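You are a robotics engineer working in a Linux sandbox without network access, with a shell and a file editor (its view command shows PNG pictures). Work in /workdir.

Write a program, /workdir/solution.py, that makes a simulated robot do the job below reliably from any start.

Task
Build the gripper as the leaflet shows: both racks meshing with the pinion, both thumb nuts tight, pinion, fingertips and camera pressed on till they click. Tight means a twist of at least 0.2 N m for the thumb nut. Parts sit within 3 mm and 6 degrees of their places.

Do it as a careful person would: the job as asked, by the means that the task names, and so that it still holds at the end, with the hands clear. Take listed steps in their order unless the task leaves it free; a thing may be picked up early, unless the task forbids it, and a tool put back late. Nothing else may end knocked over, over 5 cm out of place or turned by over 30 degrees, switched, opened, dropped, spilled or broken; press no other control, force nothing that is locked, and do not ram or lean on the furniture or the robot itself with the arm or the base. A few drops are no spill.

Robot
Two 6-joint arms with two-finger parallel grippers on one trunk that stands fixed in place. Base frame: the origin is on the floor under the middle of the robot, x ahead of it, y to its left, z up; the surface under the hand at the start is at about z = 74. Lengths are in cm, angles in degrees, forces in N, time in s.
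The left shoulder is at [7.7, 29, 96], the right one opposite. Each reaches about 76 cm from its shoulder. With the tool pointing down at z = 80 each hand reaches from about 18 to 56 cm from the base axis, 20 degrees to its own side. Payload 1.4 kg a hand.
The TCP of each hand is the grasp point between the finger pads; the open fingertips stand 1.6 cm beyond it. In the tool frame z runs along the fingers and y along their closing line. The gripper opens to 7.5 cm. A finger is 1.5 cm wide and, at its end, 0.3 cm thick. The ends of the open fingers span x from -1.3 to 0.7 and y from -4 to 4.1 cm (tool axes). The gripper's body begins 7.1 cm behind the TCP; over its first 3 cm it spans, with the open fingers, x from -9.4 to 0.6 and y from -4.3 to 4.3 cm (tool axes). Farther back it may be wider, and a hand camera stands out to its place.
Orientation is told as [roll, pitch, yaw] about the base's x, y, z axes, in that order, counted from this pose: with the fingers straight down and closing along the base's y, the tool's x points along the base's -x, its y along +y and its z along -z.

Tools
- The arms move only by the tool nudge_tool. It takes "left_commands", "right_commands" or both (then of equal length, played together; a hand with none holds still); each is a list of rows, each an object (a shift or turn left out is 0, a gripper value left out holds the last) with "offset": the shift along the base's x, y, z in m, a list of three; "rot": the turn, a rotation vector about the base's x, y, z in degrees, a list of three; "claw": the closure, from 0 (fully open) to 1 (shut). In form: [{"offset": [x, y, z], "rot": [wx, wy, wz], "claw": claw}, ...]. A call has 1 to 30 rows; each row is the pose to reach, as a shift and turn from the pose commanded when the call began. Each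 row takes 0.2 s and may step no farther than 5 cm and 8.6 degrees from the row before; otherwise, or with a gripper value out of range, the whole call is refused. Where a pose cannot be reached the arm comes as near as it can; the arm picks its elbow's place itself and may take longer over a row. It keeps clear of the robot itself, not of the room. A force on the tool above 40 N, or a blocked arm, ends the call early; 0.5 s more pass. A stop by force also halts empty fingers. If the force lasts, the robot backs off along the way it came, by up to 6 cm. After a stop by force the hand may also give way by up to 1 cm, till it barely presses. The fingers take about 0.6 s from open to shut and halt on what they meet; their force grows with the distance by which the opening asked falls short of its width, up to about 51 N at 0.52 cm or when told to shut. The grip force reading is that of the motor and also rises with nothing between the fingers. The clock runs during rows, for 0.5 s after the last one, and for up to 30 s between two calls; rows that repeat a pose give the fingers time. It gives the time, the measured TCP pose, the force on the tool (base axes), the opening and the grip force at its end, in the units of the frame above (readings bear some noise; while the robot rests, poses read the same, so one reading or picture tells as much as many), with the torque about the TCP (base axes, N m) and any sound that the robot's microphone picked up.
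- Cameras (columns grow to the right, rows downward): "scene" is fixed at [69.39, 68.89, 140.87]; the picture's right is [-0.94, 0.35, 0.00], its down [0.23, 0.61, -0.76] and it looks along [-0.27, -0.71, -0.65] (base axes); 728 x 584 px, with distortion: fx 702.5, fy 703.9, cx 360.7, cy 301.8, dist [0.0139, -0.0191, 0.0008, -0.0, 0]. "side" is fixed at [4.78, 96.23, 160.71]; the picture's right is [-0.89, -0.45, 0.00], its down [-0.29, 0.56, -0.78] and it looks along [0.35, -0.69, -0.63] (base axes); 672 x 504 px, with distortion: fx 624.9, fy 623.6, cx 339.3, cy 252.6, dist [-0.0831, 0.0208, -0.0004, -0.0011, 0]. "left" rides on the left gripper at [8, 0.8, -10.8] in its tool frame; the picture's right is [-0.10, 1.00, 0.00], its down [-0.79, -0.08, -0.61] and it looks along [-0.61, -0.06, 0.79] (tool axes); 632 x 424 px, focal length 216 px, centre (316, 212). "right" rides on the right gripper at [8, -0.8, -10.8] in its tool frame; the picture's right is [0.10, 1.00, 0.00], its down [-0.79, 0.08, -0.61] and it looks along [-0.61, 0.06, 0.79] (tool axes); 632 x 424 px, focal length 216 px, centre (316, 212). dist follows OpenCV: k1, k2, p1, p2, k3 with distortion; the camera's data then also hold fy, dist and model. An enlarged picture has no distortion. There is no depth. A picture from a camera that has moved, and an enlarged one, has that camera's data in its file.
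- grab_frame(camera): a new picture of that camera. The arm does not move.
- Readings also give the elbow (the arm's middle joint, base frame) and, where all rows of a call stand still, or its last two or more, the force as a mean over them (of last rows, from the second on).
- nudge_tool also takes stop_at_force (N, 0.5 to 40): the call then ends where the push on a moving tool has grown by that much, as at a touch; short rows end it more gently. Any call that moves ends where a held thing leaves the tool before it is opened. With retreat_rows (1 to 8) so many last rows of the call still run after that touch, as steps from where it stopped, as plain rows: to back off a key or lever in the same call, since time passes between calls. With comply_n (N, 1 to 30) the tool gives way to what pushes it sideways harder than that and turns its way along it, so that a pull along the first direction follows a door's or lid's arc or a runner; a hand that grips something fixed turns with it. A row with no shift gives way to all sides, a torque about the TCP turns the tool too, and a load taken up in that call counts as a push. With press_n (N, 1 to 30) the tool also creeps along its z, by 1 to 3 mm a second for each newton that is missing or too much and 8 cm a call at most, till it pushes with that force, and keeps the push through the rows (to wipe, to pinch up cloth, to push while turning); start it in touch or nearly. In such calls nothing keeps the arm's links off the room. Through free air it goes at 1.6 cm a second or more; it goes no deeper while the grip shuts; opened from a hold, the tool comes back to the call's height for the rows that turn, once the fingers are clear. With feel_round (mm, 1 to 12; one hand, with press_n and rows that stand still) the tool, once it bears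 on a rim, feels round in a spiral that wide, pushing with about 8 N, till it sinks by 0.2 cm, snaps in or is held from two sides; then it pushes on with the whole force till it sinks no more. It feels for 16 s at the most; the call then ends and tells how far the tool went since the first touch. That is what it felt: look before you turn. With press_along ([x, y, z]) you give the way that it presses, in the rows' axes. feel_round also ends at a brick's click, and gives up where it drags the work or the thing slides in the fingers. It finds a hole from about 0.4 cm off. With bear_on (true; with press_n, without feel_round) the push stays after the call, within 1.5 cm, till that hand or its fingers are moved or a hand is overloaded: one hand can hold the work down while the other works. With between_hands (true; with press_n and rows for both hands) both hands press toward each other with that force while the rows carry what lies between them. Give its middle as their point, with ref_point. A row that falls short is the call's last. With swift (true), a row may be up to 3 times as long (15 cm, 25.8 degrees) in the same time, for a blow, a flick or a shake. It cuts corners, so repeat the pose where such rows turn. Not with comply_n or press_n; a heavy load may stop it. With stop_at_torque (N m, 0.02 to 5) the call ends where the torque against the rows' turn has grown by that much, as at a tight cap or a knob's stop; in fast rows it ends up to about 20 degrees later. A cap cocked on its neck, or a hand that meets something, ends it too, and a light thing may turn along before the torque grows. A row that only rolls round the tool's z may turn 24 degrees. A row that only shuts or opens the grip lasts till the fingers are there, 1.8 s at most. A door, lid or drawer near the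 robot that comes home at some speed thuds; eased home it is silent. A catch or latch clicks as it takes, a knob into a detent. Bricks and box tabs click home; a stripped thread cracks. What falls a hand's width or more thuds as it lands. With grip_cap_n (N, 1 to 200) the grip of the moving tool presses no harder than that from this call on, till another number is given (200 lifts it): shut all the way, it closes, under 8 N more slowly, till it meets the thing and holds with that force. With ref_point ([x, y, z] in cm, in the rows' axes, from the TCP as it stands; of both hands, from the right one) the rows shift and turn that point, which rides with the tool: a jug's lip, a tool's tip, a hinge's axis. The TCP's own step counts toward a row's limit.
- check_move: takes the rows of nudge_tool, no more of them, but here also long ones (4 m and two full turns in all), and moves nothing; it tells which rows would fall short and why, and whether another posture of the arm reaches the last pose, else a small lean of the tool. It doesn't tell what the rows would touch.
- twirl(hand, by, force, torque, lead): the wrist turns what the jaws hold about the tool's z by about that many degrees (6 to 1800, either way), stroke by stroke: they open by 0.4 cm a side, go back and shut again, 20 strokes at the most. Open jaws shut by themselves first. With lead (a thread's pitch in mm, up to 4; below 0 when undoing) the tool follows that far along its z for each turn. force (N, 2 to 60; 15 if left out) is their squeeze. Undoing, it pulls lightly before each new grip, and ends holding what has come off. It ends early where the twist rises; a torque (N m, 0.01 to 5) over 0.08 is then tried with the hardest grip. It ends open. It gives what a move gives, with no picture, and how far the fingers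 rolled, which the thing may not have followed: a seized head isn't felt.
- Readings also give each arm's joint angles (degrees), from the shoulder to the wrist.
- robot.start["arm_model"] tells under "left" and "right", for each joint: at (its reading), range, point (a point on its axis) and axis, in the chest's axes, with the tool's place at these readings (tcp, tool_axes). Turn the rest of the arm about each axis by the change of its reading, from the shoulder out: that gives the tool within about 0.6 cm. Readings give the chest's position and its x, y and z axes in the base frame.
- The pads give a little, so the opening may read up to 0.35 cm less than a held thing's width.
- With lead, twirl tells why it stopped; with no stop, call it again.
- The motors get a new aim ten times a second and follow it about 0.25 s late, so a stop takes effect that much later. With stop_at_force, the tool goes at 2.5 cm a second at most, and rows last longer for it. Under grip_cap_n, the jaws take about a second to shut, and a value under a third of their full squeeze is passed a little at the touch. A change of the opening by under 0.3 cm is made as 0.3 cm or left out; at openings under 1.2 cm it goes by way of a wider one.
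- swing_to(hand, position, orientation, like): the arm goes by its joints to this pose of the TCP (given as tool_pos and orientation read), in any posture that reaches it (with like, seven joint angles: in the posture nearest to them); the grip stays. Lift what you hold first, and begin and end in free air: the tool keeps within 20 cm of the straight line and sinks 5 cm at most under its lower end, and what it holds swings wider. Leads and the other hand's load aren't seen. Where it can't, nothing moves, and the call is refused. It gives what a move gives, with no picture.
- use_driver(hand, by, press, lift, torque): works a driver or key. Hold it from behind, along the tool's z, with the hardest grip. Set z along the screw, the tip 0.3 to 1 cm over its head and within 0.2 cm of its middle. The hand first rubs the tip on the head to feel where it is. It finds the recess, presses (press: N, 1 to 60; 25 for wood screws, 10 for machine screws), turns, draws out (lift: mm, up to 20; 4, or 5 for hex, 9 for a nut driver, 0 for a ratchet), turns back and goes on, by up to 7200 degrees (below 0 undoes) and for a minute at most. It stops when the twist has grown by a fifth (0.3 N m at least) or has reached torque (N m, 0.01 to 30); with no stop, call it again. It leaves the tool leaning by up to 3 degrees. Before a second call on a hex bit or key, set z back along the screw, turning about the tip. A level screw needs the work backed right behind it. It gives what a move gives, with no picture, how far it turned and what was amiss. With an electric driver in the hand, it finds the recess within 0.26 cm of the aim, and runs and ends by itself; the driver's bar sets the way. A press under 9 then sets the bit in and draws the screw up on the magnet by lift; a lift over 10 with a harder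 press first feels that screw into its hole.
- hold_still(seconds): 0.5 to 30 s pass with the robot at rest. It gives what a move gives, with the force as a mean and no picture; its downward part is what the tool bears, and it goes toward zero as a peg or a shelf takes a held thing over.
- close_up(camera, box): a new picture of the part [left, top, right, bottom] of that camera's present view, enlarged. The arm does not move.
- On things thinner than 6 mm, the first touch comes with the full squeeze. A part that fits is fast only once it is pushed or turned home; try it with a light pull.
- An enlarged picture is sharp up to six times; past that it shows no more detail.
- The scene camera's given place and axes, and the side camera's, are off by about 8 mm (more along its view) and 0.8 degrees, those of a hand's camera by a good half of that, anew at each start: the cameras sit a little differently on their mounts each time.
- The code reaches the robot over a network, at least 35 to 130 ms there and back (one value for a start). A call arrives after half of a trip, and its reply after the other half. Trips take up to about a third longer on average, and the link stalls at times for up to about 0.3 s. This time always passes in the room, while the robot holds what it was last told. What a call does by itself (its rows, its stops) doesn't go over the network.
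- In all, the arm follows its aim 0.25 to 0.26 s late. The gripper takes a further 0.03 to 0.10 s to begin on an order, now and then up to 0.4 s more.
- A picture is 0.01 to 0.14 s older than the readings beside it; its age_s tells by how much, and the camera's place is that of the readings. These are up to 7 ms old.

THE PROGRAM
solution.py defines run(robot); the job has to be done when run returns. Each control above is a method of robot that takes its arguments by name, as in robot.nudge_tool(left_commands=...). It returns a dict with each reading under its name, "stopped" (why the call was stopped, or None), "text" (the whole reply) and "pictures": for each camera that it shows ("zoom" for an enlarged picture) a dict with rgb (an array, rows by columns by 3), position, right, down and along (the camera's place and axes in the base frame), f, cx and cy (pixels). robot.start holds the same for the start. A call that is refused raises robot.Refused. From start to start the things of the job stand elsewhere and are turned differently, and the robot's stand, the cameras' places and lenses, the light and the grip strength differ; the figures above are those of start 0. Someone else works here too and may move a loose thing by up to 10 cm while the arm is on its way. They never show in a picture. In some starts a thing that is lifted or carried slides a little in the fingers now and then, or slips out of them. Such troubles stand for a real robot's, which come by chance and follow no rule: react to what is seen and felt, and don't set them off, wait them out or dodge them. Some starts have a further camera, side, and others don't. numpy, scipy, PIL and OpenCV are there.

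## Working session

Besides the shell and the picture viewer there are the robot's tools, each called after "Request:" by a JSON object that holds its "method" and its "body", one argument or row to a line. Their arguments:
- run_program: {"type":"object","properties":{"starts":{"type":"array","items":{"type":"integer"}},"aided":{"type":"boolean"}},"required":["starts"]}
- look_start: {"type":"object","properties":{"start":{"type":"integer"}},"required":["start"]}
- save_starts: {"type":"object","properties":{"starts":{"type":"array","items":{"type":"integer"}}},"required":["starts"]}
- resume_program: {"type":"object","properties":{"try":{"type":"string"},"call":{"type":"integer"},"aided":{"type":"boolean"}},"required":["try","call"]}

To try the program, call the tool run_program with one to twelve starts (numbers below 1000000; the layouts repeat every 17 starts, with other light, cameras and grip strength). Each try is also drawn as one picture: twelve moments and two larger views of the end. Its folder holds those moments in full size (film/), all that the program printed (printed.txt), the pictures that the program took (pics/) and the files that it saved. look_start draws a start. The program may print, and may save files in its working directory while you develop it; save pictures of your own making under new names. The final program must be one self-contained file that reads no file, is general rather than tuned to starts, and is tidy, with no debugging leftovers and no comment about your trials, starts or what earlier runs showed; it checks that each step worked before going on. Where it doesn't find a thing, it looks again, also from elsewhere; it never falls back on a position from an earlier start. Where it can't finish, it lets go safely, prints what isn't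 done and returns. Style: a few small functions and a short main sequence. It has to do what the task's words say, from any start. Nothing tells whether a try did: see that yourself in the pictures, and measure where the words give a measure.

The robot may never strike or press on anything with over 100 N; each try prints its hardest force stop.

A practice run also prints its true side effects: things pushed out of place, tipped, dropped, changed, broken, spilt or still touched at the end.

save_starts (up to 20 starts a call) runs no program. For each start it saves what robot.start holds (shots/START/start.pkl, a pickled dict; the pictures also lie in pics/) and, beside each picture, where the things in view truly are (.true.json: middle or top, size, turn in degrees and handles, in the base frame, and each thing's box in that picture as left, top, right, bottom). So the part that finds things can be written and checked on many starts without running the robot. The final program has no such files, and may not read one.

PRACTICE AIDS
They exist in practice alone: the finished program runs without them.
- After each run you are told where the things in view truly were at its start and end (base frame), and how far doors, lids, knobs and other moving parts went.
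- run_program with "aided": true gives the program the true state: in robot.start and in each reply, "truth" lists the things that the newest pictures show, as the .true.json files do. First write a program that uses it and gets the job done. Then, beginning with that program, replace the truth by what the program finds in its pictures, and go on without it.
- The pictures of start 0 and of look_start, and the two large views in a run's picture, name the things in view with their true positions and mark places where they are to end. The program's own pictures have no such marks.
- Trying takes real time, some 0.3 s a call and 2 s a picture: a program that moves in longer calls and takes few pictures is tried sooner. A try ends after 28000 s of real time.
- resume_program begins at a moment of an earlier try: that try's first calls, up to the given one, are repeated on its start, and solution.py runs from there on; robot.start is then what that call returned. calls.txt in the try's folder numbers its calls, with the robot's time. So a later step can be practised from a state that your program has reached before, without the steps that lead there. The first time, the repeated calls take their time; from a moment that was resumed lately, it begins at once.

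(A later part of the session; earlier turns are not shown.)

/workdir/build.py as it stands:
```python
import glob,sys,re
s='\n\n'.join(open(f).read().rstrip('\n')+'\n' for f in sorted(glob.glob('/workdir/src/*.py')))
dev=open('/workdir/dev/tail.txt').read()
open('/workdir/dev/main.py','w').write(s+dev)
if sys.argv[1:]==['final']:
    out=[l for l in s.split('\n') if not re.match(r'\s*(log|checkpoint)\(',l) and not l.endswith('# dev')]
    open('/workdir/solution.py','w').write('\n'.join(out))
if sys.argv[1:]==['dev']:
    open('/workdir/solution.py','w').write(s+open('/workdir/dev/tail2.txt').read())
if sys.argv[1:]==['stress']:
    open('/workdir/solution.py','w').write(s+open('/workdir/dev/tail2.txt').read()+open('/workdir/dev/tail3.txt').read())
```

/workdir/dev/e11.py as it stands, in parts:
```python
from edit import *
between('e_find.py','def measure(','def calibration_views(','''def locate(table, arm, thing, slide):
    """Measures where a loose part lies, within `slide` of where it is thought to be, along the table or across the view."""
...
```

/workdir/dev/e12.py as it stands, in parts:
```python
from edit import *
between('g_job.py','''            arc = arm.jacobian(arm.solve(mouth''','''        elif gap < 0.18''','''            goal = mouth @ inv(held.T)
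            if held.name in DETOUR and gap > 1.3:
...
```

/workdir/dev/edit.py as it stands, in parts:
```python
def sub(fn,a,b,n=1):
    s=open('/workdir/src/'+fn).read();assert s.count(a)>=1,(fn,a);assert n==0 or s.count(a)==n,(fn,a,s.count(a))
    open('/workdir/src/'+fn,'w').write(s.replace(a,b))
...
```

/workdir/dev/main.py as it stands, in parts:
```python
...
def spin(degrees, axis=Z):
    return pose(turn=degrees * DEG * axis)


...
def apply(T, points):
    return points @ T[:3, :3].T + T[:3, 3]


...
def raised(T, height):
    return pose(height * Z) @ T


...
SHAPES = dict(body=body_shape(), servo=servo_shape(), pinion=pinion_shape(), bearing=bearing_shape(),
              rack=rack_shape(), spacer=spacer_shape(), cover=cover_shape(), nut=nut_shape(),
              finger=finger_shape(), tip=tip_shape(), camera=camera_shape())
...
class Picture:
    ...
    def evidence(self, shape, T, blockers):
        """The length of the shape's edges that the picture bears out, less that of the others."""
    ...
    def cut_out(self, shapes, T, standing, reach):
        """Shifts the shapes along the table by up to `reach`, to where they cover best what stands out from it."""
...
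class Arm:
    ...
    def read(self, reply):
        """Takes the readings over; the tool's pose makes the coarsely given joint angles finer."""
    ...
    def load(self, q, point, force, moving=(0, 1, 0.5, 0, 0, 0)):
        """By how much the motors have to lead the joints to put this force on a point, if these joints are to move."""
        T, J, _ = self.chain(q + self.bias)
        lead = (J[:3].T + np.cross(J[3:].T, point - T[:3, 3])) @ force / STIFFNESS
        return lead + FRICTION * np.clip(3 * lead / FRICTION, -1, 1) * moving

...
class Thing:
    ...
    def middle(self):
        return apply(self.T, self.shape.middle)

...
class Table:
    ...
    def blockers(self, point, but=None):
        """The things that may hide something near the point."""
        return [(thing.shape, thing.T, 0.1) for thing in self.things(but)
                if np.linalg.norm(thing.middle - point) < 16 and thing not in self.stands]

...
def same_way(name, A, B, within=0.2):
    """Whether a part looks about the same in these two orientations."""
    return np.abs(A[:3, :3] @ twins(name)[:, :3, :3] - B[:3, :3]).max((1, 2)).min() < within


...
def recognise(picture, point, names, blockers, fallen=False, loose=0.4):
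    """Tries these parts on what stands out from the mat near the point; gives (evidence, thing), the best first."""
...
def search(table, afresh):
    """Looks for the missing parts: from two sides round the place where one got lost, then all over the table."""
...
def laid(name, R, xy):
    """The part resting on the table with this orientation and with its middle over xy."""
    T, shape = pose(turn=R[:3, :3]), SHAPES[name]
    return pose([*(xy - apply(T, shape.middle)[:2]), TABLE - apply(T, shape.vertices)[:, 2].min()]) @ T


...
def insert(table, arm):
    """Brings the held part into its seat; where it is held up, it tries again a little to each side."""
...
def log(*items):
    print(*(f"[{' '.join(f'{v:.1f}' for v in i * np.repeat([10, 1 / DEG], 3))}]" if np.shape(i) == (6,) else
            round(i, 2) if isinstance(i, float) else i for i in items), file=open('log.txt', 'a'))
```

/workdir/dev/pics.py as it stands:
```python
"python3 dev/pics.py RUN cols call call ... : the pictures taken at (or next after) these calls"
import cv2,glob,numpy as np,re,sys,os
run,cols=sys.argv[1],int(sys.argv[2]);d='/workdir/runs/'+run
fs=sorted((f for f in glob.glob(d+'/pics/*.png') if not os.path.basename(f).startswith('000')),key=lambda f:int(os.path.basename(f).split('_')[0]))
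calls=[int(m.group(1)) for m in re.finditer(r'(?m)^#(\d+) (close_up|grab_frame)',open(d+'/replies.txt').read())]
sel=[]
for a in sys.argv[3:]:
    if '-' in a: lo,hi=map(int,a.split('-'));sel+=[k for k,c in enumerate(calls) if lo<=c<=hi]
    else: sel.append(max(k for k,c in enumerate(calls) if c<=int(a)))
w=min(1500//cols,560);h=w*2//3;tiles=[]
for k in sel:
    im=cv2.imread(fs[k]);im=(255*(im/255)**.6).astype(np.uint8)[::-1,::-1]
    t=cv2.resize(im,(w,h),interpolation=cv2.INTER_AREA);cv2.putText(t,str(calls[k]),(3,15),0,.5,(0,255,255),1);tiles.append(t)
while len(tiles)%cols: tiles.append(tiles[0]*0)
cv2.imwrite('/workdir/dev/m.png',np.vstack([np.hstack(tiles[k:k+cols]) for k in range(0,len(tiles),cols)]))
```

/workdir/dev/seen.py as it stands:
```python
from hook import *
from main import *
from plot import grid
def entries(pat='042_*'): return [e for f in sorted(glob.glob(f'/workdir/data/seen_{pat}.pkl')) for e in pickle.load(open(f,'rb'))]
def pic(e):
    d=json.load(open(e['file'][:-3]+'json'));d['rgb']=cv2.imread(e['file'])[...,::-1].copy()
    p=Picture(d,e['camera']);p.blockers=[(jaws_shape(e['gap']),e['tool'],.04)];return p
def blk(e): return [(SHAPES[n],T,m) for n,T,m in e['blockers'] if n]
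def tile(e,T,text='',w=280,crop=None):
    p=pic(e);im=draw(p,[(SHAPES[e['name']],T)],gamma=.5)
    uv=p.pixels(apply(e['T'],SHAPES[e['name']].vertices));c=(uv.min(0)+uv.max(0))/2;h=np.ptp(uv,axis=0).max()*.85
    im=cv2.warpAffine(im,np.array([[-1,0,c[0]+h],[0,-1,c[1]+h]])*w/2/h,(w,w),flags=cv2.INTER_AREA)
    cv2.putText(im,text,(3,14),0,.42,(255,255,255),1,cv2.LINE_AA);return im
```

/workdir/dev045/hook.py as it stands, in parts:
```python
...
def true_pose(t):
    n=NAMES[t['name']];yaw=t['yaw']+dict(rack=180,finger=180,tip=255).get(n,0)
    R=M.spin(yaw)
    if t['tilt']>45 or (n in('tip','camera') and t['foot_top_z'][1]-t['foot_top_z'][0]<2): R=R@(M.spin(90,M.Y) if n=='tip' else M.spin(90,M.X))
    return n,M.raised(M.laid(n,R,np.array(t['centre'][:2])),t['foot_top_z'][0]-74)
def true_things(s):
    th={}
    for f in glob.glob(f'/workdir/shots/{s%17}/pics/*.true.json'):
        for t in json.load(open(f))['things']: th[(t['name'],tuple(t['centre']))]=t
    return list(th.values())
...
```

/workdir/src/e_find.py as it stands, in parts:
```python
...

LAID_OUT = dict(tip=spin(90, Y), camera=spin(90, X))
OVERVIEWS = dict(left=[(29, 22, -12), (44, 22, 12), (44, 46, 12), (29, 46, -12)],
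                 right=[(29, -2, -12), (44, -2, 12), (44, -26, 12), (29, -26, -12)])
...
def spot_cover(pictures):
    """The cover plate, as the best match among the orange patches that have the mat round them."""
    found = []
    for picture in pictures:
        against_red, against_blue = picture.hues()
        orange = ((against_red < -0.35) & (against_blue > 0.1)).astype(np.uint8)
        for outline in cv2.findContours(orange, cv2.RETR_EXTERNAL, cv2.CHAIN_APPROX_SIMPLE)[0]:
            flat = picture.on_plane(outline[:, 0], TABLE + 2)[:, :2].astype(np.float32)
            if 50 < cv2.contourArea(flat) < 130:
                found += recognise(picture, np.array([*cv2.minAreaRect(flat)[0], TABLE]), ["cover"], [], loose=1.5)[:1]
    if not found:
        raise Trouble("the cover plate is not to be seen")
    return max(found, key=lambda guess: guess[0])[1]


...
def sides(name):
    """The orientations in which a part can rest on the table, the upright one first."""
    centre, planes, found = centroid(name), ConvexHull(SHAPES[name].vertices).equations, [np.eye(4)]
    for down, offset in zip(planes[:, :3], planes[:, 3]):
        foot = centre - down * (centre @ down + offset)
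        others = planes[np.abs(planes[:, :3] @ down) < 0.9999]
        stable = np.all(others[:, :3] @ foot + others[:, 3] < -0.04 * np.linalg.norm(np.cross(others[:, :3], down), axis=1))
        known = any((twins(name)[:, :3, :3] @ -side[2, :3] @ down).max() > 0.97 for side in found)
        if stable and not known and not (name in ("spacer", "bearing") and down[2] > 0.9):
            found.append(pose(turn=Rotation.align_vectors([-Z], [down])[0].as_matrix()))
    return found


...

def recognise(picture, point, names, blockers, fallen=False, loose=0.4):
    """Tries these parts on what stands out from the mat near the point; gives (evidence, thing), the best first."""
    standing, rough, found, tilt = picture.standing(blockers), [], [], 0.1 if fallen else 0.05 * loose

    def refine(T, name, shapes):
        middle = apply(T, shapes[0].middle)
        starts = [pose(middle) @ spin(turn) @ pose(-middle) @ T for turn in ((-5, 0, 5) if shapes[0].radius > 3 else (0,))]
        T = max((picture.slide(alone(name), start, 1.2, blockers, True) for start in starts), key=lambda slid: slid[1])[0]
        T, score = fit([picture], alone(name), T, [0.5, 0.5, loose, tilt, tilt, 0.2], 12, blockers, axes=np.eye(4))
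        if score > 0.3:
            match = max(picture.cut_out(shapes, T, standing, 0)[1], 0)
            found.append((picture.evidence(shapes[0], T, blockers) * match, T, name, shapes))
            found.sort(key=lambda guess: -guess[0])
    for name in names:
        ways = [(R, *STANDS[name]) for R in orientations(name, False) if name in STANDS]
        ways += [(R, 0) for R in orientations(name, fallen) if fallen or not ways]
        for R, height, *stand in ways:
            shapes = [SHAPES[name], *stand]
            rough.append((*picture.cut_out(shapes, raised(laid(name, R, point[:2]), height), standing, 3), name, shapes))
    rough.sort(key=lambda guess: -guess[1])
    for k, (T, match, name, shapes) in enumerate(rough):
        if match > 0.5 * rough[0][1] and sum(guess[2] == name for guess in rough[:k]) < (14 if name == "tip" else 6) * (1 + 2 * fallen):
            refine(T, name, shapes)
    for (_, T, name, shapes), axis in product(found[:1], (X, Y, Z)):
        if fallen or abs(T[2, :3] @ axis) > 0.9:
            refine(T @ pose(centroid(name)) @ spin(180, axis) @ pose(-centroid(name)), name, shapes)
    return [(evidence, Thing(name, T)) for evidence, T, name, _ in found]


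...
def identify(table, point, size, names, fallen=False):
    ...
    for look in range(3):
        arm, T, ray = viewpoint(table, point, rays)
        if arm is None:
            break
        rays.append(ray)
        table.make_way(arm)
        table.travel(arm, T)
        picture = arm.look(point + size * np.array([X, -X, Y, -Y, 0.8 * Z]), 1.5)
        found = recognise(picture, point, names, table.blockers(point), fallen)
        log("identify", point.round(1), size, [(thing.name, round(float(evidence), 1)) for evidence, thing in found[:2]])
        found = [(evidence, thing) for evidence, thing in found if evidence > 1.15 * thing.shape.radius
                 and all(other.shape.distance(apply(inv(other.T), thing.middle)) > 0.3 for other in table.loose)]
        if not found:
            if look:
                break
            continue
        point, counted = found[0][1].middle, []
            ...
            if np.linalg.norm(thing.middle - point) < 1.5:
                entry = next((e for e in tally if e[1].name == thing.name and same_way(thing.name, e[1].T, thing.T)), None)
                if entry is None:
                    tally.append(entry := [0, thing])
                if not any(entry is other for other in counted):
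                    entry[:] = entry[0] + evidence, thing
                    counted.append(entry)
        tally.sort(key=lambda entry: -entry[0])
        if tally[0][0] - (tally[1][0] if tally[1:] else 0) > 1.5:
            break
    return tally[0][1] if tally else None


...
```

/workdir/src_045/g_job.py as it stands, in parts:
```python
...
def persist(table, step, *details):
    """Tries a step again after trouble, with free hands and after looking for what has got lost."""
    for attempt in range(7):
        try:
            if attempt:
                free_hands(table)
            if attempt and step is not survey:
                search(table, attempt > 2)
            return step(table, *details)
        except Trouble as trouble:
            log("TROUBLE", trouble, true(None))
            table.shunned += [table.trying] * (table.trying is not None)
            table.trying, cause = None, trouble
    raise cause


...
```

```bash
cd /workdir/dev && cat > t_rec.py <<'E'
from seen import *
pat,part=sys.argv[1],int(sys.argv[2])
for f in sorted(glob.glob(f'/workdir/data/{pat}*.pkl'))[part::2]:
    for e in pickle.load(open(f,'rb')):
        if e['kind']!='rec' or not e['out'] or e['out'][0][0]<1.2: continue
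        fallen='surv' not in f
        if not fallen and e['names']==['cover']: continue
        p=pic(e);t=time.time();r=recognise(p,e['point'],e['names'] if fallen else list({n for _,n,_ in e['out'][:3]}),blk(e),fallen)
        ev,n,T=e['out'][0];th=r[0][1]
        same=n==th.name and same_way(n,T,th.T)
        old=next((x for x,m,U in e['out'] if m!=n or not same_way(n,T,U)),0);new=next((x for x,u in r if u.name!=th.name or not same_way(th.name,th.T,u.T)),0)
        if not same or (ev-old>1.5)!=(r[0][0]-new>1.5): print(e['run'],e['call'],n,T[2,:3].round(1),round(ev,1),round(old,1),'->','same' if same else (th.name,th.T[2,:3].round(1)),round(r[0][0],1),round(new,1),flush=True)
E
(OMP_NUM_THREADS=1 timeout 570 sh -c 'python3 t_rec.py surv_045 0; python3 t_rec.py seen_045 0' > /tmp/a.txt 2>&1 & OMP_NUM_THREADS=1 timeout 570 sh -c 'python3 t_rec.py surv_045 1; python3 t_rec.py seen_045 1' > /tmp/b.txt 2>&1; wait); cat /tmp/a.txt /tmp/b.txt
```

```text
045_start66 76 body [0. 0. 1.] 3.5 0 -> same 3.5 3.0
045_start68 87 body [0. 0. 1.] 22.7 11.7 -> ('body', array([-0., -0.,  1.])) 31.0 22.7
045_start70 94 servo [0. 0. 1.] 6.0 5.6 -> ('servo', array([-0., -0.,  1.])) 7.8 6.0
045_start66 212 pinion [-0.3  0.6 -0.8] 1.8 0 -> ('pinion', array([0.3, 0.6, 0.8])) 2.5 1.8
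045_start66 217 pinion [-0.3  0.5 -0.8] 4.3 0.5 -> ('pinion', array([-0.2, -1. , -0.1])) 0.2 0.2
045_start66 242 pinion [-0.4  0.5 -0.8] 4.3 0.3 -> ('pinion', array([-0.3, -1. ,  0. ])) 0.2 0.2
045_start66 810 pinion [0. 1. 0.] 3.1 1.4 -> same 3.1 2.9
045_start68 170 servo [-0.3 -0.  -1. ] 8.6 5.0 -> same 8.6 8.6
045_start70 144 servo [-0.4 -0.  -0.9] 1.3 0.8 -> ('servo', array([ 0.5, -0.1, -0.9])) 1.5 1.3
045_start72 262 bearing [1.  0.3 0.1] 1.7 0.7 -> same 3.4 1.1
045_start72 597 spacer [0. 0. 1.] 3.6 1.8 -> ('spacer', array([-0.,  0., -1.])) 3.6 3.6
045_start72 662 spacer [ 0.3  1.  -0. ] 2.7 2.5 -> ('spacer', array([ 0.3, -1. ,  0. ])) 2.7 2.7
045_start76 657 spacer [0.3 1.  0. ] 4.2 4.1 -> ('spacer', array([ 0.3, -1. , -0. ])) 4.2 4.2
045_start76 659 spacer [ 0.3  1.  -0. ] 3.5 3.5 -> ('spacer', array([ 0.2, -1. ,  0. ])) 3.7 3.7
045_start76 661 spacer [ 0.3  1.  -0. ] 3.8 3.8 -> ('spacer', array([ 0.2, -1. ,  0. ])) 3.9 3.9
045_start69 67 tip [-1. -0. -0.] 4.9 3.0 -> same 4.9 3.8
045_start71 81 body [0. 0. 1.] 4.3 3.1 -> ('body', array([-0., -0.,  1.])) 5.6 4.3
045_start67 895 spacer [0.2 1.  0. ] 3.7 3.7 -> ('spacer', array([-0.2,  1. , -0. ])) 3.8 3.8
045_start67 897 spacer [0.2 1.  0. ] 3.7 3.7 -> ('spacer', array([ 0.2, -1. , -0. ])) 3.7 3.7
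045_start69 323 rack [ 0.3 -0.1 -1. ] 1.6 1.1 -> ('rack', array([-0.3, -0.1,  1. ])) 2.5 2.0
045_start71 568 spacer [ 0.3  1.  -0. ] 2.9 2.9 -> ('spacer', array([-0.3,  1. ,  0. ])) 2.9 2.9
045_start73 554 spacer [0. 0. 1.] 3.6 1.8 -> ('spacer', array([-0.,  0., -1.])) 3.6 3.6
045_start73 708 spacer [-0.  0.  1.] 4.0 1.6 -> same 4.0 4.0
045_start75 678 cover [-0.  -0.2  1. ] 3.9 2.4 -> same 6.5 4.2
045_start77 240 pinion [-0.5  0.4 -0.8] 5.7 1.2 -> ('pinion', array([ 0.5, -0.5, -0.7])) 5.9 5.8
045_start77 529 spacer [ 0.3  1.  -0. ] 3.5 3.5 -> ('spacer', array([-0.2,  1. ,  0. ])) 3.5 3.5
045_start77 647 spacer [0. 0. 1.] 4.0 1.5 -> same 4.0 4.0
045_start77 1901 camera [0. 0. 1.] 4.0 2.6 -> same 4.2 2.6
```

```bash
cd /workdir && cat > /tmp/e1.py <<'E'
import sys;sys.path.insert(0,'/workdir/dev')
from edit import *
sub('e_find.py','''        if fallen or abs(T[2, :3] @ axis) > 0.9:
''','''        if name not in TWO_SIDED and (fallen or abs(T[2, :3] @ axis) > 0.9):
''')
sub('e_find.py','''not (name in ("spacer", "bearing") and down[2] > 0.9)''','''not (name in TWO_SIDED and down[2] > 0.9)''')
sub('e_find.py','''LAID_OUT = dict(tip=spin(90, Y), camera=spin(90, X))
''','''# How the parts lie that are not laid out upright, and those that are the same upside down.
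LAID_OUT, TWO_SIDED = dict(tip=spin(90, Y), camera=spin(90, X)), ("spacer", "bearing")
''')
E
python3 /tmp/e1.py; python3 build.py; sed -n '/DROP (3/,/STEP 4/p' runs/045_start72/log.txt | head -32 | cut -c1-150; python3 dev/pics.py 045_start72 4 244-252 258-265 285-301
```

```text
DROP (3, 'bearing') from [35.8 25.7 82.8] call 233 t 400.3
#234 stopped: None heard: thud
TROUBLE let go on purpose call 235 t 402.4
identify [34.1 25.8 74.8] 2.79 [('bearing', 1.5), ('bearing', 1.5)]
FOUND ('bearing', [34.5, 25.9, 74.9], [0.96, 0.26, -0.14]) TRUTH [('bearing', [34.1, 25.2, 74.3], 0, [74.0, 74.7])] call 248 t 435.3
== bearing left 2 w 2.2 at [35. 26. 75.] lean 8 0
pick 0.22 -0.38 [-0.4 -4.1 -5.3 -0.0 -0.0 -2.1]
TROUBLE the bearing is not where it was call 252 t 452.0
identify [34.  25.8 74.8] 2.81 [('bearing', 1.7), ('bearing', 1.5)]
FOUND ('bearing', [34.5, 25.6, 74.4], [0.97, 0.25, 0.07]) TRUTH [('bearing', [34.1, 25.2, 74.3], 0, [74.0, 74.7])] call 262 t 474.1
== bearing left 2 w 2.2 at [34. 26. 75.] lean 4 0
pick 0.21 -0.38 [-2.7 1.5 -0.7 -0.1 0.0 1.8]
TROUBLE the bearing is not where it was call 265 t 482.9
identify [33.5 25.6 74.8] 3.27 [('bearing', 4.8), ('bearing', 2.6)]
FOUND ('bearing', [34.2, 25.7, 74.0], [-0.01, 0.0, 1.0]) TRUTH [('bearing', [34.1, 25.2, 74.3], 0, [74.0, 74.7])] call 290 t 539.6
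== bearing left 1 w 2.2 at [34. 26. 74.] lean 9 10
pick 0.63 7.5 [1.3 -1.7 -1.7 0.1 0.1 0.0]
pick 0.58 6.29 [-0.1 -0.7 -0.3 0.0 -0.1 0.0]
settled [3.1 -2.3 -2.7 -0.4 -0.6 -0.2]
TROUBLE the bearing is not in the hand call 301 t 555.9
identify [35.8 24.4 74.8] 2.49 [('bearing', 5.3), ('bearing', 2.6)]
FOUND ('bearing', [36.1, 24.0, 74.0], [-0.01, 0.0, 1.0]) TRUTH [('bearing', [35.9, 23.5, 74.3], 0, [74.0, 74.7])] call 327 t 613.9
== bearing left 1 w 2.2 at [36. 24. 74.] lean 0 0
pick 0.59 6.6 [-0.9 -1.9 -1.4 0.0 0.0 0.0]
pick 0.56 5.73 [0.7 -0.0 -0.8 -0.1 -0.1 0.0]
settled [1.5 -1.4 1.0 -0.1 -0.4 -0.1]
held 0 0.57 0.57 [-0.7 -0.1 0.8 1.1 -1.4 0.0] gap -0.11
held 0 0.58 0.58 [-0.2 -0.1 0.3 0.5 -0.3 0.0] gap -0.11
body 0.67 [0.1 -0.1 -0.3 -0.0 -0.1 -0.3]
helper 60 70 13 -4.43 -5.0
body 0.66 [0.1 0.1 0.1 0.0 -0.1 0.0]
side 0.59 [-1.3 1.0 2.3 -0.0 0.2 0.4]
```

View /workdir/dev/m.png

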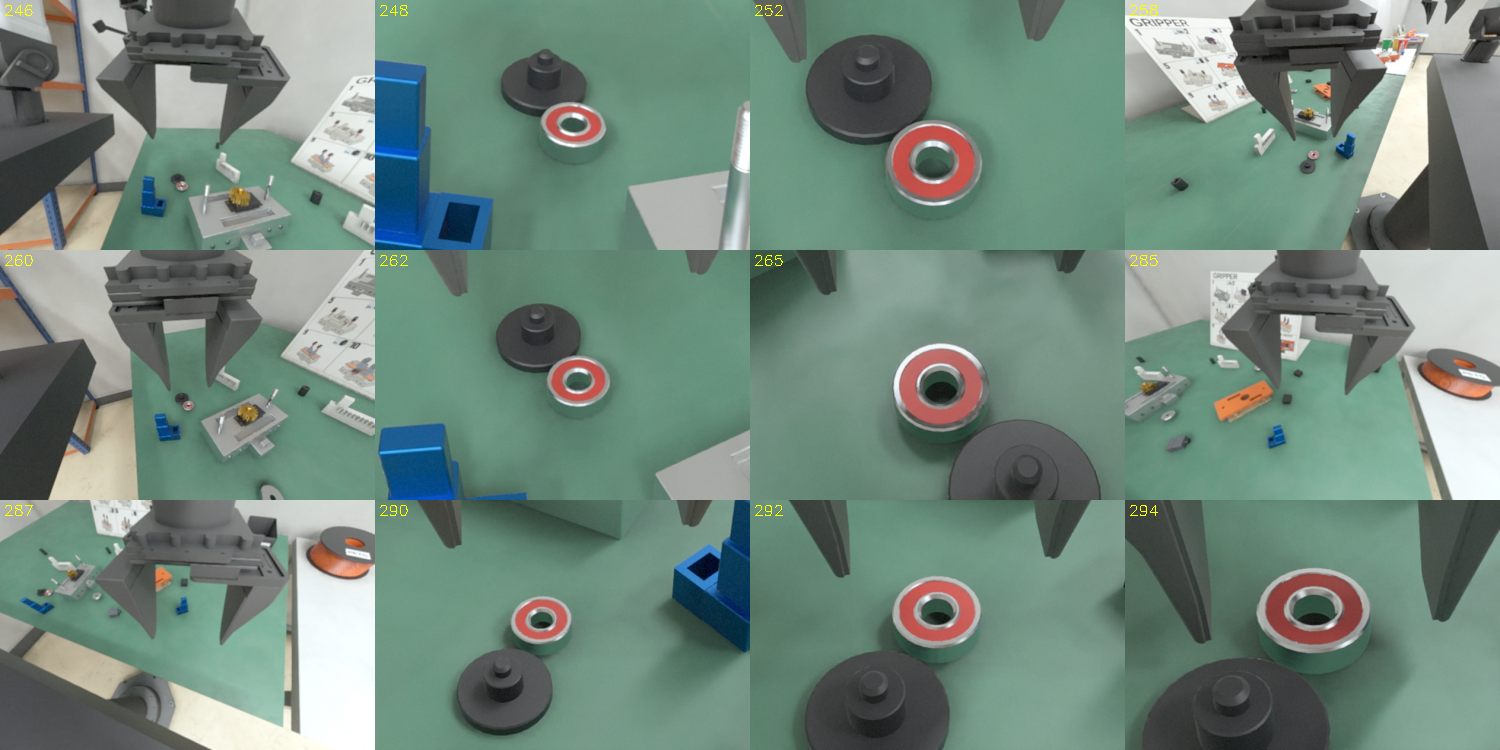

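```bash
cd /workdir && for x in "67 214" "73 1105" "67 142" "66 1690"; do set -- $x; grep -A4 -E "^#($(($2-1))|$2) " runs/045_start$1/replies.txt | grep -E "^#|tool_pos|stopped" | cut -c1-110;  grep -A22 -E "^#($(($2-1))|$2) " runs/045_start$1/replies.txt | grep -E "right_tool_pos|heard"; done; grep -h "held thing left" runs/04[0-3]_*/log.txt runs/03[6-9]_*/log.txt | grep -o "^#.*row [0-9]*" | awk '{print $NF}' | sort | uniq -c; ls -d runs/04[0-3]_* runs/03[6-9]_* | wc -l
```

```text
#213 close_up {'camera': 'right', 'box': [239, 125, 400, 233]} rows=0
#214 nudge_tool {} rows=30
left_tool_pos: [20.18, 53.83, 98.22]
right_tool_pos: [30.7, 4.78, 88.61]
#1104 close_up {'camera': 'right', 'box': [271, 158, 376, 229]} rows=0
#1105 nudge_tool {} rows=23
left_tool_pos: [19.7, 54.37, 98.4]
right_tool_pos: [46.09, -18.34, 86.2]
#141 nudge_tool {} rows=2
left_tool_pos: [20.32, 53.74, 98.26]
#142 nudge_tool {} rows=6
left_tool_pos: [20.32, 53.74, 98.26]
right_tool_pos: [35.97, 4.11, 78.82]
right_tool_pos: [35.92, 4.0, 81.79]
#1689 nudge_tool {} rows=2
left_tool_pos: [19.42, 53.94, 97.78]
#1690 nudge_tool {} rows=6
left_tool_pos: [19.42, 53.94, 97.78]
right_tool_pos: [37.91, 13.84, 76.33]
right_tool_pos: [37.73, 13.61, 79.34]
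      2 10
      6 6
      2 7
58
```

```bash
cd /workdir && cat > /tmp/e1.py <<'E'
import sys;sys.path.insert(0,'/workdir/dev')
from edit import *
sub('e_find.py','''def recognise(picture, point, names, blockers, fallen=False, loose=0.4):
    """Tries these parts on what stands out from the mat near the point; gives (evidence, thing), the best first."""
    standing, rough, found, tilt = picture.standing(blockers), [], [], 0.1 if fallen else 0.05 * loose
''','''def recognise(picture, point, names, blockers=(), stands=(), fallen=False, loose=0.4):
    """Tries these parts on what stands out from the mat near the point; gives (evidence, thing), the best first."""
    bare, whole = picture.standing([*blockers, *((stand.shape, stand.T) for stand in stands)]), picture.standing(blockers)
    rough, found, tilt = [], [], 0.1 if fallen else 0.05 * loose
''')
sub('e_find.py','''            match = max(picture.cut_out(shapes, T, standing, 0)[1], 0)''','''            match = max(picture.cut_out(shapes, T, standing, 0)[1] for standing in (bare, whole))''')
sub('e_find.py','''            found.append((picture.evidence(shapes[0], T, blockers) * match, T, name, shapes))''','''            found.append((picture.evidence(shapes[0], T, blockers) * max(match, 0), T, name, shapes))''')
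sub('e_find.py','''            rough.append((*picture.cut_out(shapes, raised(laid(name, R, point[:2]), height), standing, 3), name, shapes))''',
'''            rough.append((*picture.cut_out(shapes, raised(laid(name, R, point[:2]), height), whole if stand else bare, 3), name, shapes))''')
sub('e_find.py','''["cover"], [], loose=1.5)''','''["cover"], loose=1.5)''')
sub('e_find.py','''table.blockers(point), fallen)''','''table.blockers(point), table.stands, fallen)''')
sub('g_job.py','for attempt in range(7):','for attempt in range(10):')
E
python3 /tmp/e1.py; python3 build.py; cd dev; cat > t_x.py <<'E'
from seen import *
n,tb,_=pickle.load(open(glob.glob('/workdir/runs/045_start72/3begin*')[0],'rb'))
for e in pickle.load(open('/workdir/data/seen_045_start72.pkl','rb')):
    if e['kind']=='rec' and e['call']<340:
        th=next(t for t in tb.loose if t.name=='bearing')
        r=recognise(pic(e),e['point'],e['names'],tb.blockers(e['point'],th),tb.stands,True)
        print(e['call'],e['point'].round(1),[(round(x,1),t.name,t.middle.round(1).tolist(),t.T[2,:3].round(1).tolist()) for x,t in r[:3]])
print([t.T[:3,3] for t in tb.stands])
E
python3 t_x.py
```

```text
248 [34.1 25.8 74.8] [(2.5, 'bearing', [34.4, 25.6, 74.5], [-0.0, -0.0, 1.0]), (1.6, 'bearing', [34.5, 25.9, 74.9], [1.0, 0.2, -0.2]), (1.6, 'bearing', [34.5, 25.9, 74.9], [0.9, 0.3, -0.2])]
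262 [34.  25.8 74.8] [(3.7, 'bearing', [34.4, 25.4, 74.1], [-0.0, -0.0, 1.0]), (1.9, 'bearing', [34.5, 25.6, 74.4], [1.0, 0.3, 0.1]), (1.7, 'bearing', [34.5, 25.5, 74.5], [1.0, 0.3, 0.1])]
290 [33.5 25.6 74.8] [(5.1, 'bearing', [34.2, 25.7, 74.0], [-0.0, 0.0, 1.0]), (2.6, 'bearing', [34.2, 25.6, 74.6], [1.0, 0.2, 0.1]), (1.5, 'bearing', [34.3, 25.5, 74.3], [1.0, 0.3, 0.0])]
327 [35.8 24.4 74.8] [(5.3, 'bearing', [36.1, 24.0, 74.0], [-0.0, 0.0, 1.0]), (2.6, 'bearing', [36.1, 24.0, 74.6], [1.0, 0.3, 0.1]), (1.5, 'bearing', [36.2, 23.9, 74.4], [1.0, 0.3, 0.0])]
[array([48.98, -5.22, 75.4 ]), array([33.62, 28.86, 75.03])]
```

```bash
cd /workdir && cat > /tmp/e1.py <<'E'
import sys;sys.path.insert(0,'/workdir/dev')
from edit import *
sub('e_find.py','''        if tally[0][0] - (tally[1][0] if tally[1:] else 0) > 1.5:
''','''        if tally[0][0] > 1.5 + max([tally[0][1].shape.radius, *(evidence for evidence, _ in tally[1:])]):
''')
E
python3 /tmp/e1.py; python3 build.py; cd dev; cat > t_rec2.py <<'E'
from seen import *
out=[]
for f in sorted(glob.glob(f'/workdir/data/surv_045*.pkl'))[int(sys.argv[1])::2]:
    s=int(f[-6:-4]);truth=[true_pose(t) for t in true_things(s)]
    for e in pickle.load(open(f,'rb')):
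        if e['kind']!='rec' or not e['out'] or e['names']==['cover']: continue
        ev,n,T=e['out'][0]
        if ev<1.15*SHAPES[n].radius: continue
        r=recognise(pic(e),e['point'],list({n for _,n,_ in e['out'][:4]}),blk(e));th=r[0][1]
        tn,tT=min(truth,key=lambda t:np.linalg.norm(apply(t[1],SHAPES[t[0]].middle)-th.middle))
        new=next((x for x,u in r if u.name!=th.name or not same_way(th.name,th.T,u.T)),0)
        print(th.name,s,e['call'],round(r[0][0],1),round(new,1),'' if tn==th.name and same_way(tn,tT,th.T,.35) else f'WRONG {tn} {np.linalg.norm(apply(tT,SHAPES[tn].middle)-th.middle):.1f}',flush=True)
E
(OMP_NUM_THREADS=1 timeout 570 python3 t_rec2.py 0 > /tmp/a.txt 2>&1 & OMP_NUM_THREADS=1 timeout 570 python3 t_rec2.py 1 > /tmp/b.txt 2>&1; wait); cat /tmp/a.txt /tmp/b.txt | grep WRONG; cat /tmp/a.txt /tmp/b.txt | awk '{m[$1]=m[$1] sprintf(" %.1f/%.1f",$4,$5)} END{for(k in m) print k, m[k]}'
```

```text
camera  6.9/3.9 6.9/3.9 5.9/2.6 3.4/1.7 4.2/1.9 6.5/3.5 4.6/1.9 6.6/3.1 5.2/2.5 5.6/2.6 5.8/2.7 4.7/2.6
spacer  3.7/-0.3 3.6/0.0 3.7/0.0 3.4/0.0 4.1/0.0 3.4/0.0 3.3/0.0 3.1/0.0 3.6/0.0 4.0/0.0 3.5/0.0 3.6/0.0 3.6/0.0 3.6/0.0 3.2/0.0 3.6/0.0 3.7/0.0 4.0/-0.2 4.5/0.0 3.6/0.0 3.5/0.0 3.5/0.0 3.7/-0.3 2.9/1.6
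pinion  5.1/0.0 5.2/0.3 6.0/0.0 5.2/-0.1 5.5/0.0 5.1/0.2 5.7/0.0 5.8/0.1 6.4/0.0 7.7/0.2 5.8/0.0 5.2/0.2
finger  15.5/4.4 12.5/2.6 14.6/4.3 11.7/3.9 12.8/2.3 9.4/5.2 13.6/1.0 12.6/2.0 15.3/3.8 12.7/1.1 14.5/3.8 13.4/1.3 16.4/4.7 11.4/2.2 11.1/2.3 14.3/1.5 10.6/2.2 7.6/4.5 12.8/2.4 13.0/2.7 13.1/1.9 15.4/1.8 11.6/1.8 13.8/2.8
servo  9.9/8.2 14.5/11.4 7.8/6.0 8.6/5.2 9.7/8.1 12.2/10.0 11.9/10.5 10.3/8.8 12.3/10.2 11.5/9.3 9.3/7.4 13.0/11.3 10.3/8.4 11.6/10.3 9.1/7.0
nut  5.0/0.0 4.8/0.0 5.4/4.2 5.3/0.0 5.6/0.4 5.7/0.5 5.2/0.0 5.2/0.0 5.0/0.0 4.7/0.7 2.0/0.0 5.9/0.0 5.9/0.0 5.2/0.0 5.1/0.0 5.4/0.0 5.1/0.0 5.1/0.2 5.3/0.0 5.3/0.0 5.6/0.4 4.9/0.0 5.1/0.0 5.5/0.0 5.0/0.0
body  22.5/14.8 31.0/22.7 33.5/21.5 32.1/21.3 34.2/22.8 38.1/26.0 33.6/22.0 37.1/24.8 29.2/18.9 36.5/23.4 31.1/21.4 36.6/25.2
tip  6.1/4.4 5.8/3.5 6.0/4.4 5.9/3.7 4.7/2.6 7.0/4.3 5.6/4.2 5.5/3.9 6.0/4.3 5.2/3.2 4.7/2.8 5.9/3.6 8.6/5.6 6.9/4.7 5.3/2.9 5.5/3.8 4.9/3.8 4.8/3.6 4.1/3.9 4.5/4.0 5.8/3.8 5.5/3.9 5.2/4.2 7.0/4.9 5.4/4.0 7.4/4.7 4.5/2.9 5.7/2.5 6.1/4.0
bearing  7.1/2.2 6.9/2.0 6.0/1.3 5.7/1.1 6.9/0.5 5.6/1.5 2.4/0.1 5.8/2.1 7.0/1.3 7.1/2.3 6.7/1.6 6.5/1.7 5.5/1.8
rack  15.7/6.1 15.8/6.1 13.1/5.1 14.1/4.3 13.0/4.8 9.9/1.2 13.6/6.3 10.8/2.0 16.1/6.9 12.3/4.0 14.8/5.6 15.6/6.1 14.4/4.2 17.0/6.4 13.7/0.3 15.4/7.1 15.5/7.0 16.5/5.2 11.6/2.8 17.6/5.9 16.4/6.0 16.6/5.2 14.7/4.7 14.2/4.7
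```

```bash
cd /workdir && sed -n '/^STEP 9/,/TROUBLE/p' runs/045_start76/log.txt | grep -v -E "^(body|side|refit)" | cut -c1-90 | awk 'NR<12 || /sink|press|line_up|TROUBLE/' | head -70
```

```text
STEP 9 call 841 t 1268.9 cpu 113
== nut right 1 w 2.5 at [53. -9. 75.] lean -19 -20
pick 0.57 5.18 [1.9 -2.6 -0.1 -0.0 0.1 -0.0]
pick 0.54 4.66 [-0.0 0.1 0.5 0.0 0.0 -0.0]
settled [0.2 -2.1 -1.9 -0.7 -0.2 -0.2]
held 0 0.59 0.59 [-1.1 -0.3 -0.6 0.2 -0.4 0.2] gap -0.14
held 0 0.62 0.62 [-0.4 0.1 0.3 -0.2 -0.4 -0.1] gap -0.14
helper 255 70 12 -4.43 -4.44
held 1 0.67 0.67 [-0.2 0.0 0.2 -0.2 -0.1 -0.1] gap -0.14
line_up 0 beside 0.94 tilt 3.22 gap 2.16
held 1 0.66 0.66 [0.1 0.0 -0.1 -0.1 0.4 -0.1] gap -0.14
line_up 1 beside 0.38 tilt 1.31 gap 0.7
line_up 2 beside 0.03 tilt 1.13 gap 0.67
sink [-0.4 -1.0 6.2 -1.7 -0.1 0.4]
line_up 0 beside 0.08 tilt 1.58 gap -0.1
line_up 1 beside 0.08 tilt 1.74 gap -0.09
line_up 2 beside 0.08 tilt 1.71 gap -0.07
line_up 3 beside 0.1 tilt 1.78 gap -0.06
line_up 4 beside 0.11 tilt 2.17 gap -0.05
line_up 5 beside 0.11 tilt 1.82 gap -0.07
line_up 6 beside 0.11 tilt 1.87 gap -0.06
sink [-0.5 -1.3 6.5 -1.8 -0.0 0.6]
line_up 0 beside 0.15 tilt 1.78 gap -0.07
line_up 1 beside 0.15 tilt 1.66 gap -0.07
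line_up 2 beside 0.11 tilt 1.5 gap -0.11
line_up 3 beside 0.12 tilt 1.54 gap 0.11
line_up 4 beside 0.13 tilt 1.58 gap 0.11
line_up 5 beside 0.13 tilt 1.44 gap 0.13
line_up 6 beside 0.13 tilt 1.57 gap 0.14
sink [-0.7 -1.8 6.7 -2.2 0.2 0.9]
line_up 0 beside 0.15 tilt 2.07 gap -0.05
line_up 1 beside 0.15 tilt 1.64 gap -0.02
line_up 2 beside 0.15 tilt 1.56 gap -0.0
line_up 3 beside 0.13 tilt 1.58 gap -0.07
line_up 4 beside 0.11 tilt 1.37 gap -0.06
line_up 5 beside 0.17 tilt 1.47 gap 0.01
line_up 6 beside 0.18 tilt 1.72 gap 0.05
sink [-0.8 -2.2 7.1 -1.6 -0.1 1.2]
line_up 0 beside 0.28 tilt 1.57 gap -0.01
line_up 1 beside 0.28 tilt 1.47 gap -0.01
line_up 2 beside 0.29 tilt 1.48 gap -0.0
line_up 3 beside 0.31 tilt 1.45 gap -0.01
line_up 4 beside 0.32 tilt 2.01 gap -0.01
line_up 5 beside 0.33 tilt 2.04 gap 0.01
line_up 6 beside 0.32 tilt 1.49 gap 0.04
sink [-1.0 -2.6 7.1 -1.5 0.1 1.4]
line_up 0 beside 0.22 tilt 1.47 gap -0.01
line_up 1 beside 0.22 tilt 1.39 gap 0.01
line_up 2 beside 0.23 tilt 1.42 gap -0.0
line_up 3 beside 0.24 tilt 1.45 gap 0.01
line_up 4 beside 0.24 tilt 1.42 gap 0.02
line_up 5 beside 0.28 tilt 1.58 gap -0.01
line_up 6 beside 0.29 tilt 1.83 gap 0.01
sink [-1.5 -3.2 7.2 -1.4 0.0 1.7]
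line_up 0 beside 0.34 tilt 1.37 gap -0.0
line_up 1 beside 0.36 tilt 1.61 gap -0.01
line_up 2 beside 0.36 tilt 1.31 gap 0.04
line_up 3 beside 0.36 tilt 1.32 gap 0.03
line_up 4 beside 0.4 tilt 1.34 gap -0.0
line_up 5 beside 0.41 tilt 1.56 gap 0.01
line_up 6 beside 0.45 tilt 1.73 gap -0.0
sink [-1.9 -4.0 7.1 -1.8 0.1 2.1]
TROUBLE the nut does not go home call 1072 t 1439.0
```

```bash
cd /workdir && sed -n '/FOUND (.spacer., .47.3/,/TROUBLE/p' runs/045_start73/log.txt | grep -v -E "^(body|side|refit)" | cut -c1-90 | awk 'NR<12 || /sink|press|TROUBLE|helper/' | head -50; sed -n '/^STEP 12/,/TROUBLE/p' runs/045_start66/log.txt | cut -c1-100
```

```text
FOUND ('spacer', [47.3, 21.1, 75.0], [0.0, 0.02, 1.0]) TRUTH [('spacer', [47.4, 21.6, 75.1
== spacer left 1 w 1.4 at [47. 21. 75.] lean -1 0
pick 0.75 4.09 [1.0 0.4 -1.2 -0.5 0.1 -0.0]
pick 0.74 4.1 [-0.4 -0.3 0.1 -0.3 0.2 -0.0]
settled [1.2 1.4 0.3 0.2 -0.4 0.0]
held 0 0.78 0.78 [-0.8 -0.3 0.1 0.7 -0.5 0.1] gap -0.15
held 0 0.81 0.81 [-0.0 0.1 0.0 -0.2 -0.0 0.1] gap -0.15
helper 105 70 12 -3.26 -3.48
held 1 0.83 0.83 [0.0 0.0 -0.1 -0.1 -0.0 0.1] gap -0.15
line_up 0 beside 1.4 tilt 4.77 gap 2.59
held 1 0.84 0.84 [0.0 -0.0 -0.1 0.1 0.0 0.1] gap -0.16
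sink [-0.3 0.3 35.1 1.0 2.1 -0.1]
sink [-1.4 0.3 2.5 0.5 0.1 0.5]
press 5 [ 0. -0. -0.] [-1.7, 0.6, 8.1] 
sink [-1.9 0.1 3.4 0.5 -0.1 0.5]
press 8 [ 0. -0. -0.] [-0.5, 0.6, 9.8] 
sink [-1.9 0.2 3.1 0.6 -0.1 0.6]
sink [-1.8 0.0 2.8 -0.4 0.8 0.2]
press 5 [ 0. -0. -0.] [-1.1, -0.4, 7.5] 
sink [-2.0 -0.0 3.3 -0.3 0.8 0.3]
sink [-1.6 0.0 2.4 -0.2 0.9 0.4]
press 5 [ 0. -0. -0.] [1.1, -1.1, 7.1] 
sink [-2.0 -0.1 3.2 -0.3 0.8 0.5]
press 8 [ 0.  0. -0.] [-1.3, -0.1, 10.3] 
sink [-2.0 -0.1 3.3 -0.3 0.8 0.6]
sink [-1.8 0.1 2.8 -0.3 0.4 0.5]
press 5 [ 0. -0. -0.] [0.6, -0.6, 8.8] 
sink [-1.7 0.1 2.7 -0.4 0.5 0.7]
press 8 [ 0. -0. -0.] [0.1, 0.5, 10.5] 
sink [-1.8 0.1 2.8 -0.4 0.5 0.7]
sink [-1.9 0.1 3.0 -0.4 0.4 0.3]
press 5 [ 0. -0. -0.] [-2.1, 0.7, 8.2] 
sink [-1.9 0.1 3.2 -0.4 0.4 0.4]
press 8 [ 0. -0. -0.] [-1.1, 0.7, 11.0] 
sink [-1.7 0.1 2.7 -0.5 0.6 0.5]
sink [-1.8 0.1 3.0 -0.1 0.3 0.5]
press 5 [ 0. -0. -0.] [-3.2, 0.6, 8.5] 
sink [-1.8 0.0 2.9 -0.1 0.4 0.6]
press 8 [ 0. -0. -0.] [-1.2, 0.5, 10.3] 
sink [-1.9 0.1 3.2 -0.0 0.3 0.7]
sink [-1.9 0.1 3.1 -0.0 0.3 0.3]
press 5 [ 0. -0. -0.] [-1.9, 2.3, 7.6] 
sink [-1.9 0.1 3.2 -0.0 0.3 0.4]
press 8 [ 0. -0. -0.] [-1.0, 0.4, 10.8] 
sink [-1.7 0.2 2.6 -0.2 0.5 0.5]
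TROUBLE the spacer does not go home call 689 t 976.9
STEP 12 call 2092 t 2988.8 cpu 189
== finger right 3 w 1.77 at [ 63. -11.  75.] lean 33 33
pick 0.63 10.61 [0.6 3.3 -1.1 0.2 0.2 -0.4]
pick 0.59 8.68 [-0.2 0.0 -0.3 0.0 -0.1 0.1]
settled [-1.8 1.6 3.9 -0.1 0.1 0.2]
held 0 0.06 0.7 [10.2 0.1 23.1 -0.5 -31.1 0.8] gap -0.09
TROUBLE the right arm cannot reach call 2107 t 3022.2
```

```bash
cd /workdir && python3 - <<'E'
import re
t=open('runs/045_start76/replies.txt').read()
for b in re.split(r'(?m)^#(?=\d+ )',t)[1:]:
    n=int(b.split()[0])
    if 862<=n<=935 and 'nudge' in b.split('\n')[0]:
        g=lambda k:re.search(k+r': (.*)',b).group(1)
        print(n,b.split('\n')[0].split()[-1],g('right_joint angles'),g('right_tool_pos'),g('right_wrist_force'))
E
```

```text
864 rows=5 [58.4, 56.2, 0.0, 56.0, 61.5, 108.8, -96.8] [41.19, 9.14, 85.41] [-5.0, -8.9, -1.3]
868 rows=2 [58.6, 56.2, 0.0, 55.9, 61.3, 109.8, -96.8] [41.41, 9.18, 85.67] [3.3, 4.4, 0.7]
869 rows=2 [58.6, 56.2, 0.0, 55.9, 61.3, 110.0, -96.8] [41.42, 9.17, 85.7] [0.6, 3.2, 0.8]
870 rows=2 [58.5, 56.2, 0.0, 55.9, 61.3, 110.2, -96.8] [41.51, 9.08, 85.73] [2.2, 2.3, 0.0]
871 rows=2 [58.6, 56.2, 0.0, 55.9, 61.2, 110.2, -96.8] [41.47, 9.15, 85.74] [2.3, 3.7, -0.1]
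872 rows=2 [58.6, 56.2, 0.0, 56.0, 61.1, 110.2, -96.8] [41.44, 9.11, 85.65] [2.7, 4.9, 1.5]
873 rows=2 [58.5, 56.2, 0.0, 56.6, 60.6, 110.2, -96.8] [41.45, 9.06, 85.41] [1.1, 1.0, -0.4]
877 rows=6 [58.6, 56.9, 0.0, 57.1, 60.4, 110.2, -96.8] [41.23, 8.88, 84.61] [-3.6, -7.7, -0.4]
881 rows=6 [58.6, 56.8, 0.0, 57.1, 60.4, 110.2, -96.8] [41.29, 8.88, 84.69] [2.2, 2.7, -1.5]
885 rows=6 [58.6, 56.8, 0.0, 57.1, 60.4, 110.2, -96.8] [41.3, 8.88, 84.7] [2.1, 2.3, -1.7]
889 rows=6 [58.5, 56.7, 0.0, 57.1, 60.5, 110.2, -96.8] [41.33, 8.84, 84.73] [3.5, 5.2, -0.1]
893 rows=6 [58.5, 56.7, 0.0, 57.1, 60.4, 110.2, -96.8] [41.36, 8.8, 84.73] [1.3, 0.7, -1.7]
897 rows=6 [58.5, 56.7, 0.0, 57.2, 60.4, 110.2, -96.8] [41.34, 8.81, 84.71] [3.9, 7.3, 0.0]
901 rows=6 [58.4, 56.7, 0.0, 57.2, 60.3, 110.2, -96.8] [41.36, 8.79, 84.71] [0.8, 1.7, -0.5]
905 rows=6 [58.5, 56.7, 0.0, 57.2, 60.3, 110.2, -96.8] [41.3, 8.84, 84.74] [0.8, 3.8, -0.6]
909 rows=6 [58.6, 56.7, 0.0, 57.3, 60.3, 110.2, -96.8] [41.24, 8.88, 84.64] [0.2, 1.8, 0.6]
913 rows=6 [58.6, 56.7, 0.0, 57.3, 60.3, 110.2, -96.8] [41.25, 8.9, 84.73] [3.3, 6.5, -0.3]
917 rows=6 [58.6, 56.6, 0.0, 57.4, 60.0, 110.2, -96.8] [41.25, 8.93, 84.7] [3.1, 5.5, 0.2]
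921 rows=6 [58.6, 56.4, 0.0, 57.5, 60.0, 110.2, -96.8] [41.32, 8.92, 84.88] [2.5, 3.9, -0.5]
925 rows=6 [58.5, 56.3, 0.0, 57.5, 60.0, 110.2, -96.8] [41.37, 8.85, 84.91] [3.5, 7.1, 0.5]
929 rows=6 [58.4, 56.3, 0.0, 57.5, 60.0, 110.2, -96.8] [41.4, 8.82, 84.91] [0.8, 3.1, -0.3]
933 rows=6 [58.4, 56.3, 0.0, 57.5, 60.0, 110.2, -96.8] [41.4, 8.82, 84.93] [3.4, 6.7, 0.2]
```

```bash
cd /workdir && python3 - <<'E'
import re,glob,numpy as np
allr=[]
for f in sorted(glob.glob('runs/04[1235]_*/log.txt')):
    prev=None;r=[]
    for l in open(f):
        m=re.match(r'line_up (\d) beside (\S+) tilt (\S+) gap (\S+)',l)
        if m:
            k,b,t,g=int(m[1]),float(m[2]),float(m[3]),float(m[4])
            if prev and k==prev[0]+1 and prev[3]<.18 and prev[1]<=.45 and prev[2]<=3: r.append((round(0.55-prev[3],2),round(g-prev[3],2)))
            prev=k,b,t,g
    if r: print(f[5:16],' '.join(f'{a}>{b}' for a,b in r[:14]))
E
```

```text
042_start37 0.62>0.54
042_start41 0.58>0.16 0.42>0.26 0.79>0.6 0.75>0.62 0.53>0.48 0.59>0.67
042_start44 0.44>0.01 0.43>0.0
042_start46 0.4>-0.04 0.44>0.02 0.42>0.01 0.38>0.26 0.9>0.47 0.43>0.06 0.91>0.66 0.91>0.74 0.91>0.4 0.51>0.17
042_start47 0.7>0.48 0.55>0.62 0.7>0.53 0.72>0.54 0.7>0.47 0.69>0.35 0.57>0.51 0.73>0.48 0.76>0.72
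042_start48 0.4>0.01 0.39>0.01 0.38>0.04 0.41>0.01
042_start49 0.39>0.41 0.76>0.31 0.45>0.03 0.42>0.02 0.4>0.01 0.39>0.07 0.76>0.36 0.4>0.02 0.38>0.02 0.39>0.01 0.38>0.01
042_start50 0.7>0.71
043_start33 0.42>0.46 0.62>0.71
043_start53 0.43>0.11 0.58>0.05 0.53>0.19
043_start58 0.41>0.14
043_start61 0.81>0.03 0.78>-0.01 0.79>0.35 0.44>0.0 0.44>0.0 0.96>0.94 0.96>1.05 0.97>0.93 0.96>1.02 0.96>0.87 0.96>1.03 0.86>0.81 0.86>0.66 0.88>0.63
043_start63 0.68>0.46 0.42>0.01 0.41>-0.11 0.52>0.02 0.5>0.02 0.48>0.02 0.39>0.02 0.52>-0.13 0.65>0.03
043_start64 0.52>0.23 0.51>0.14 0.38>0.49
043_start65 0.4>0.02 0.38>0.04 0.56>0.02 0.42>-0.05 0.47>0.0 0.47>0.01 0.46>0.0 0.46>0.01 0.45>0.01 0.55>0.25
045_start66 0.4>0.1 0.79>0.02 0.77>-0.02 0.79>0.26 0.53>0.01 0.52>0.02 0.46>-0.08 0.54>-0.01 0.55>-0.02
045_start67 0.77>0.01 0.76>0.01 0.75>0.01 0.74>0.03 0.71>0.01 0.7>0.02
045_start68 0.5>0.16 0.51>0.29 0.5>0.33 0.48>0.26 0.48>0.26 0.48>0.27 0.52>0.39 0.56>0.48 0.56>0.41 0.55>0.38 0.54>0.43 0.54>0.49 0.58>0.04 0.54>0.26
045_start69 0.98>0.53 0.45>0.02 0.43>0.01 0.42>0.02 0.4>0.01 0.39>0.07
045_start73 0.45>0.01 0.44>-0.06 0.5>-0.07 0.57>-0.01
045_start74 0.6>0.02 0.58>0.01 0.57>0.01 0.51>0.0 0.51>0.03 0.48>0.02 0.46>0.01 0.45>0.02 0.4>0.02 0.38>-0.03 0.41>0.13 0.59>0.47
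045_start76 0.81>0.08 0.73>0.34 0.65>0.01 0.64>0.02 0.62>0.01 0.61>0.01 0.6>-0.02 0.62>0.01 0.62>0.0 0.62>-0.04 0.66>0.22 0.44>0.0 0.44>0.02 0.42>0.01
```

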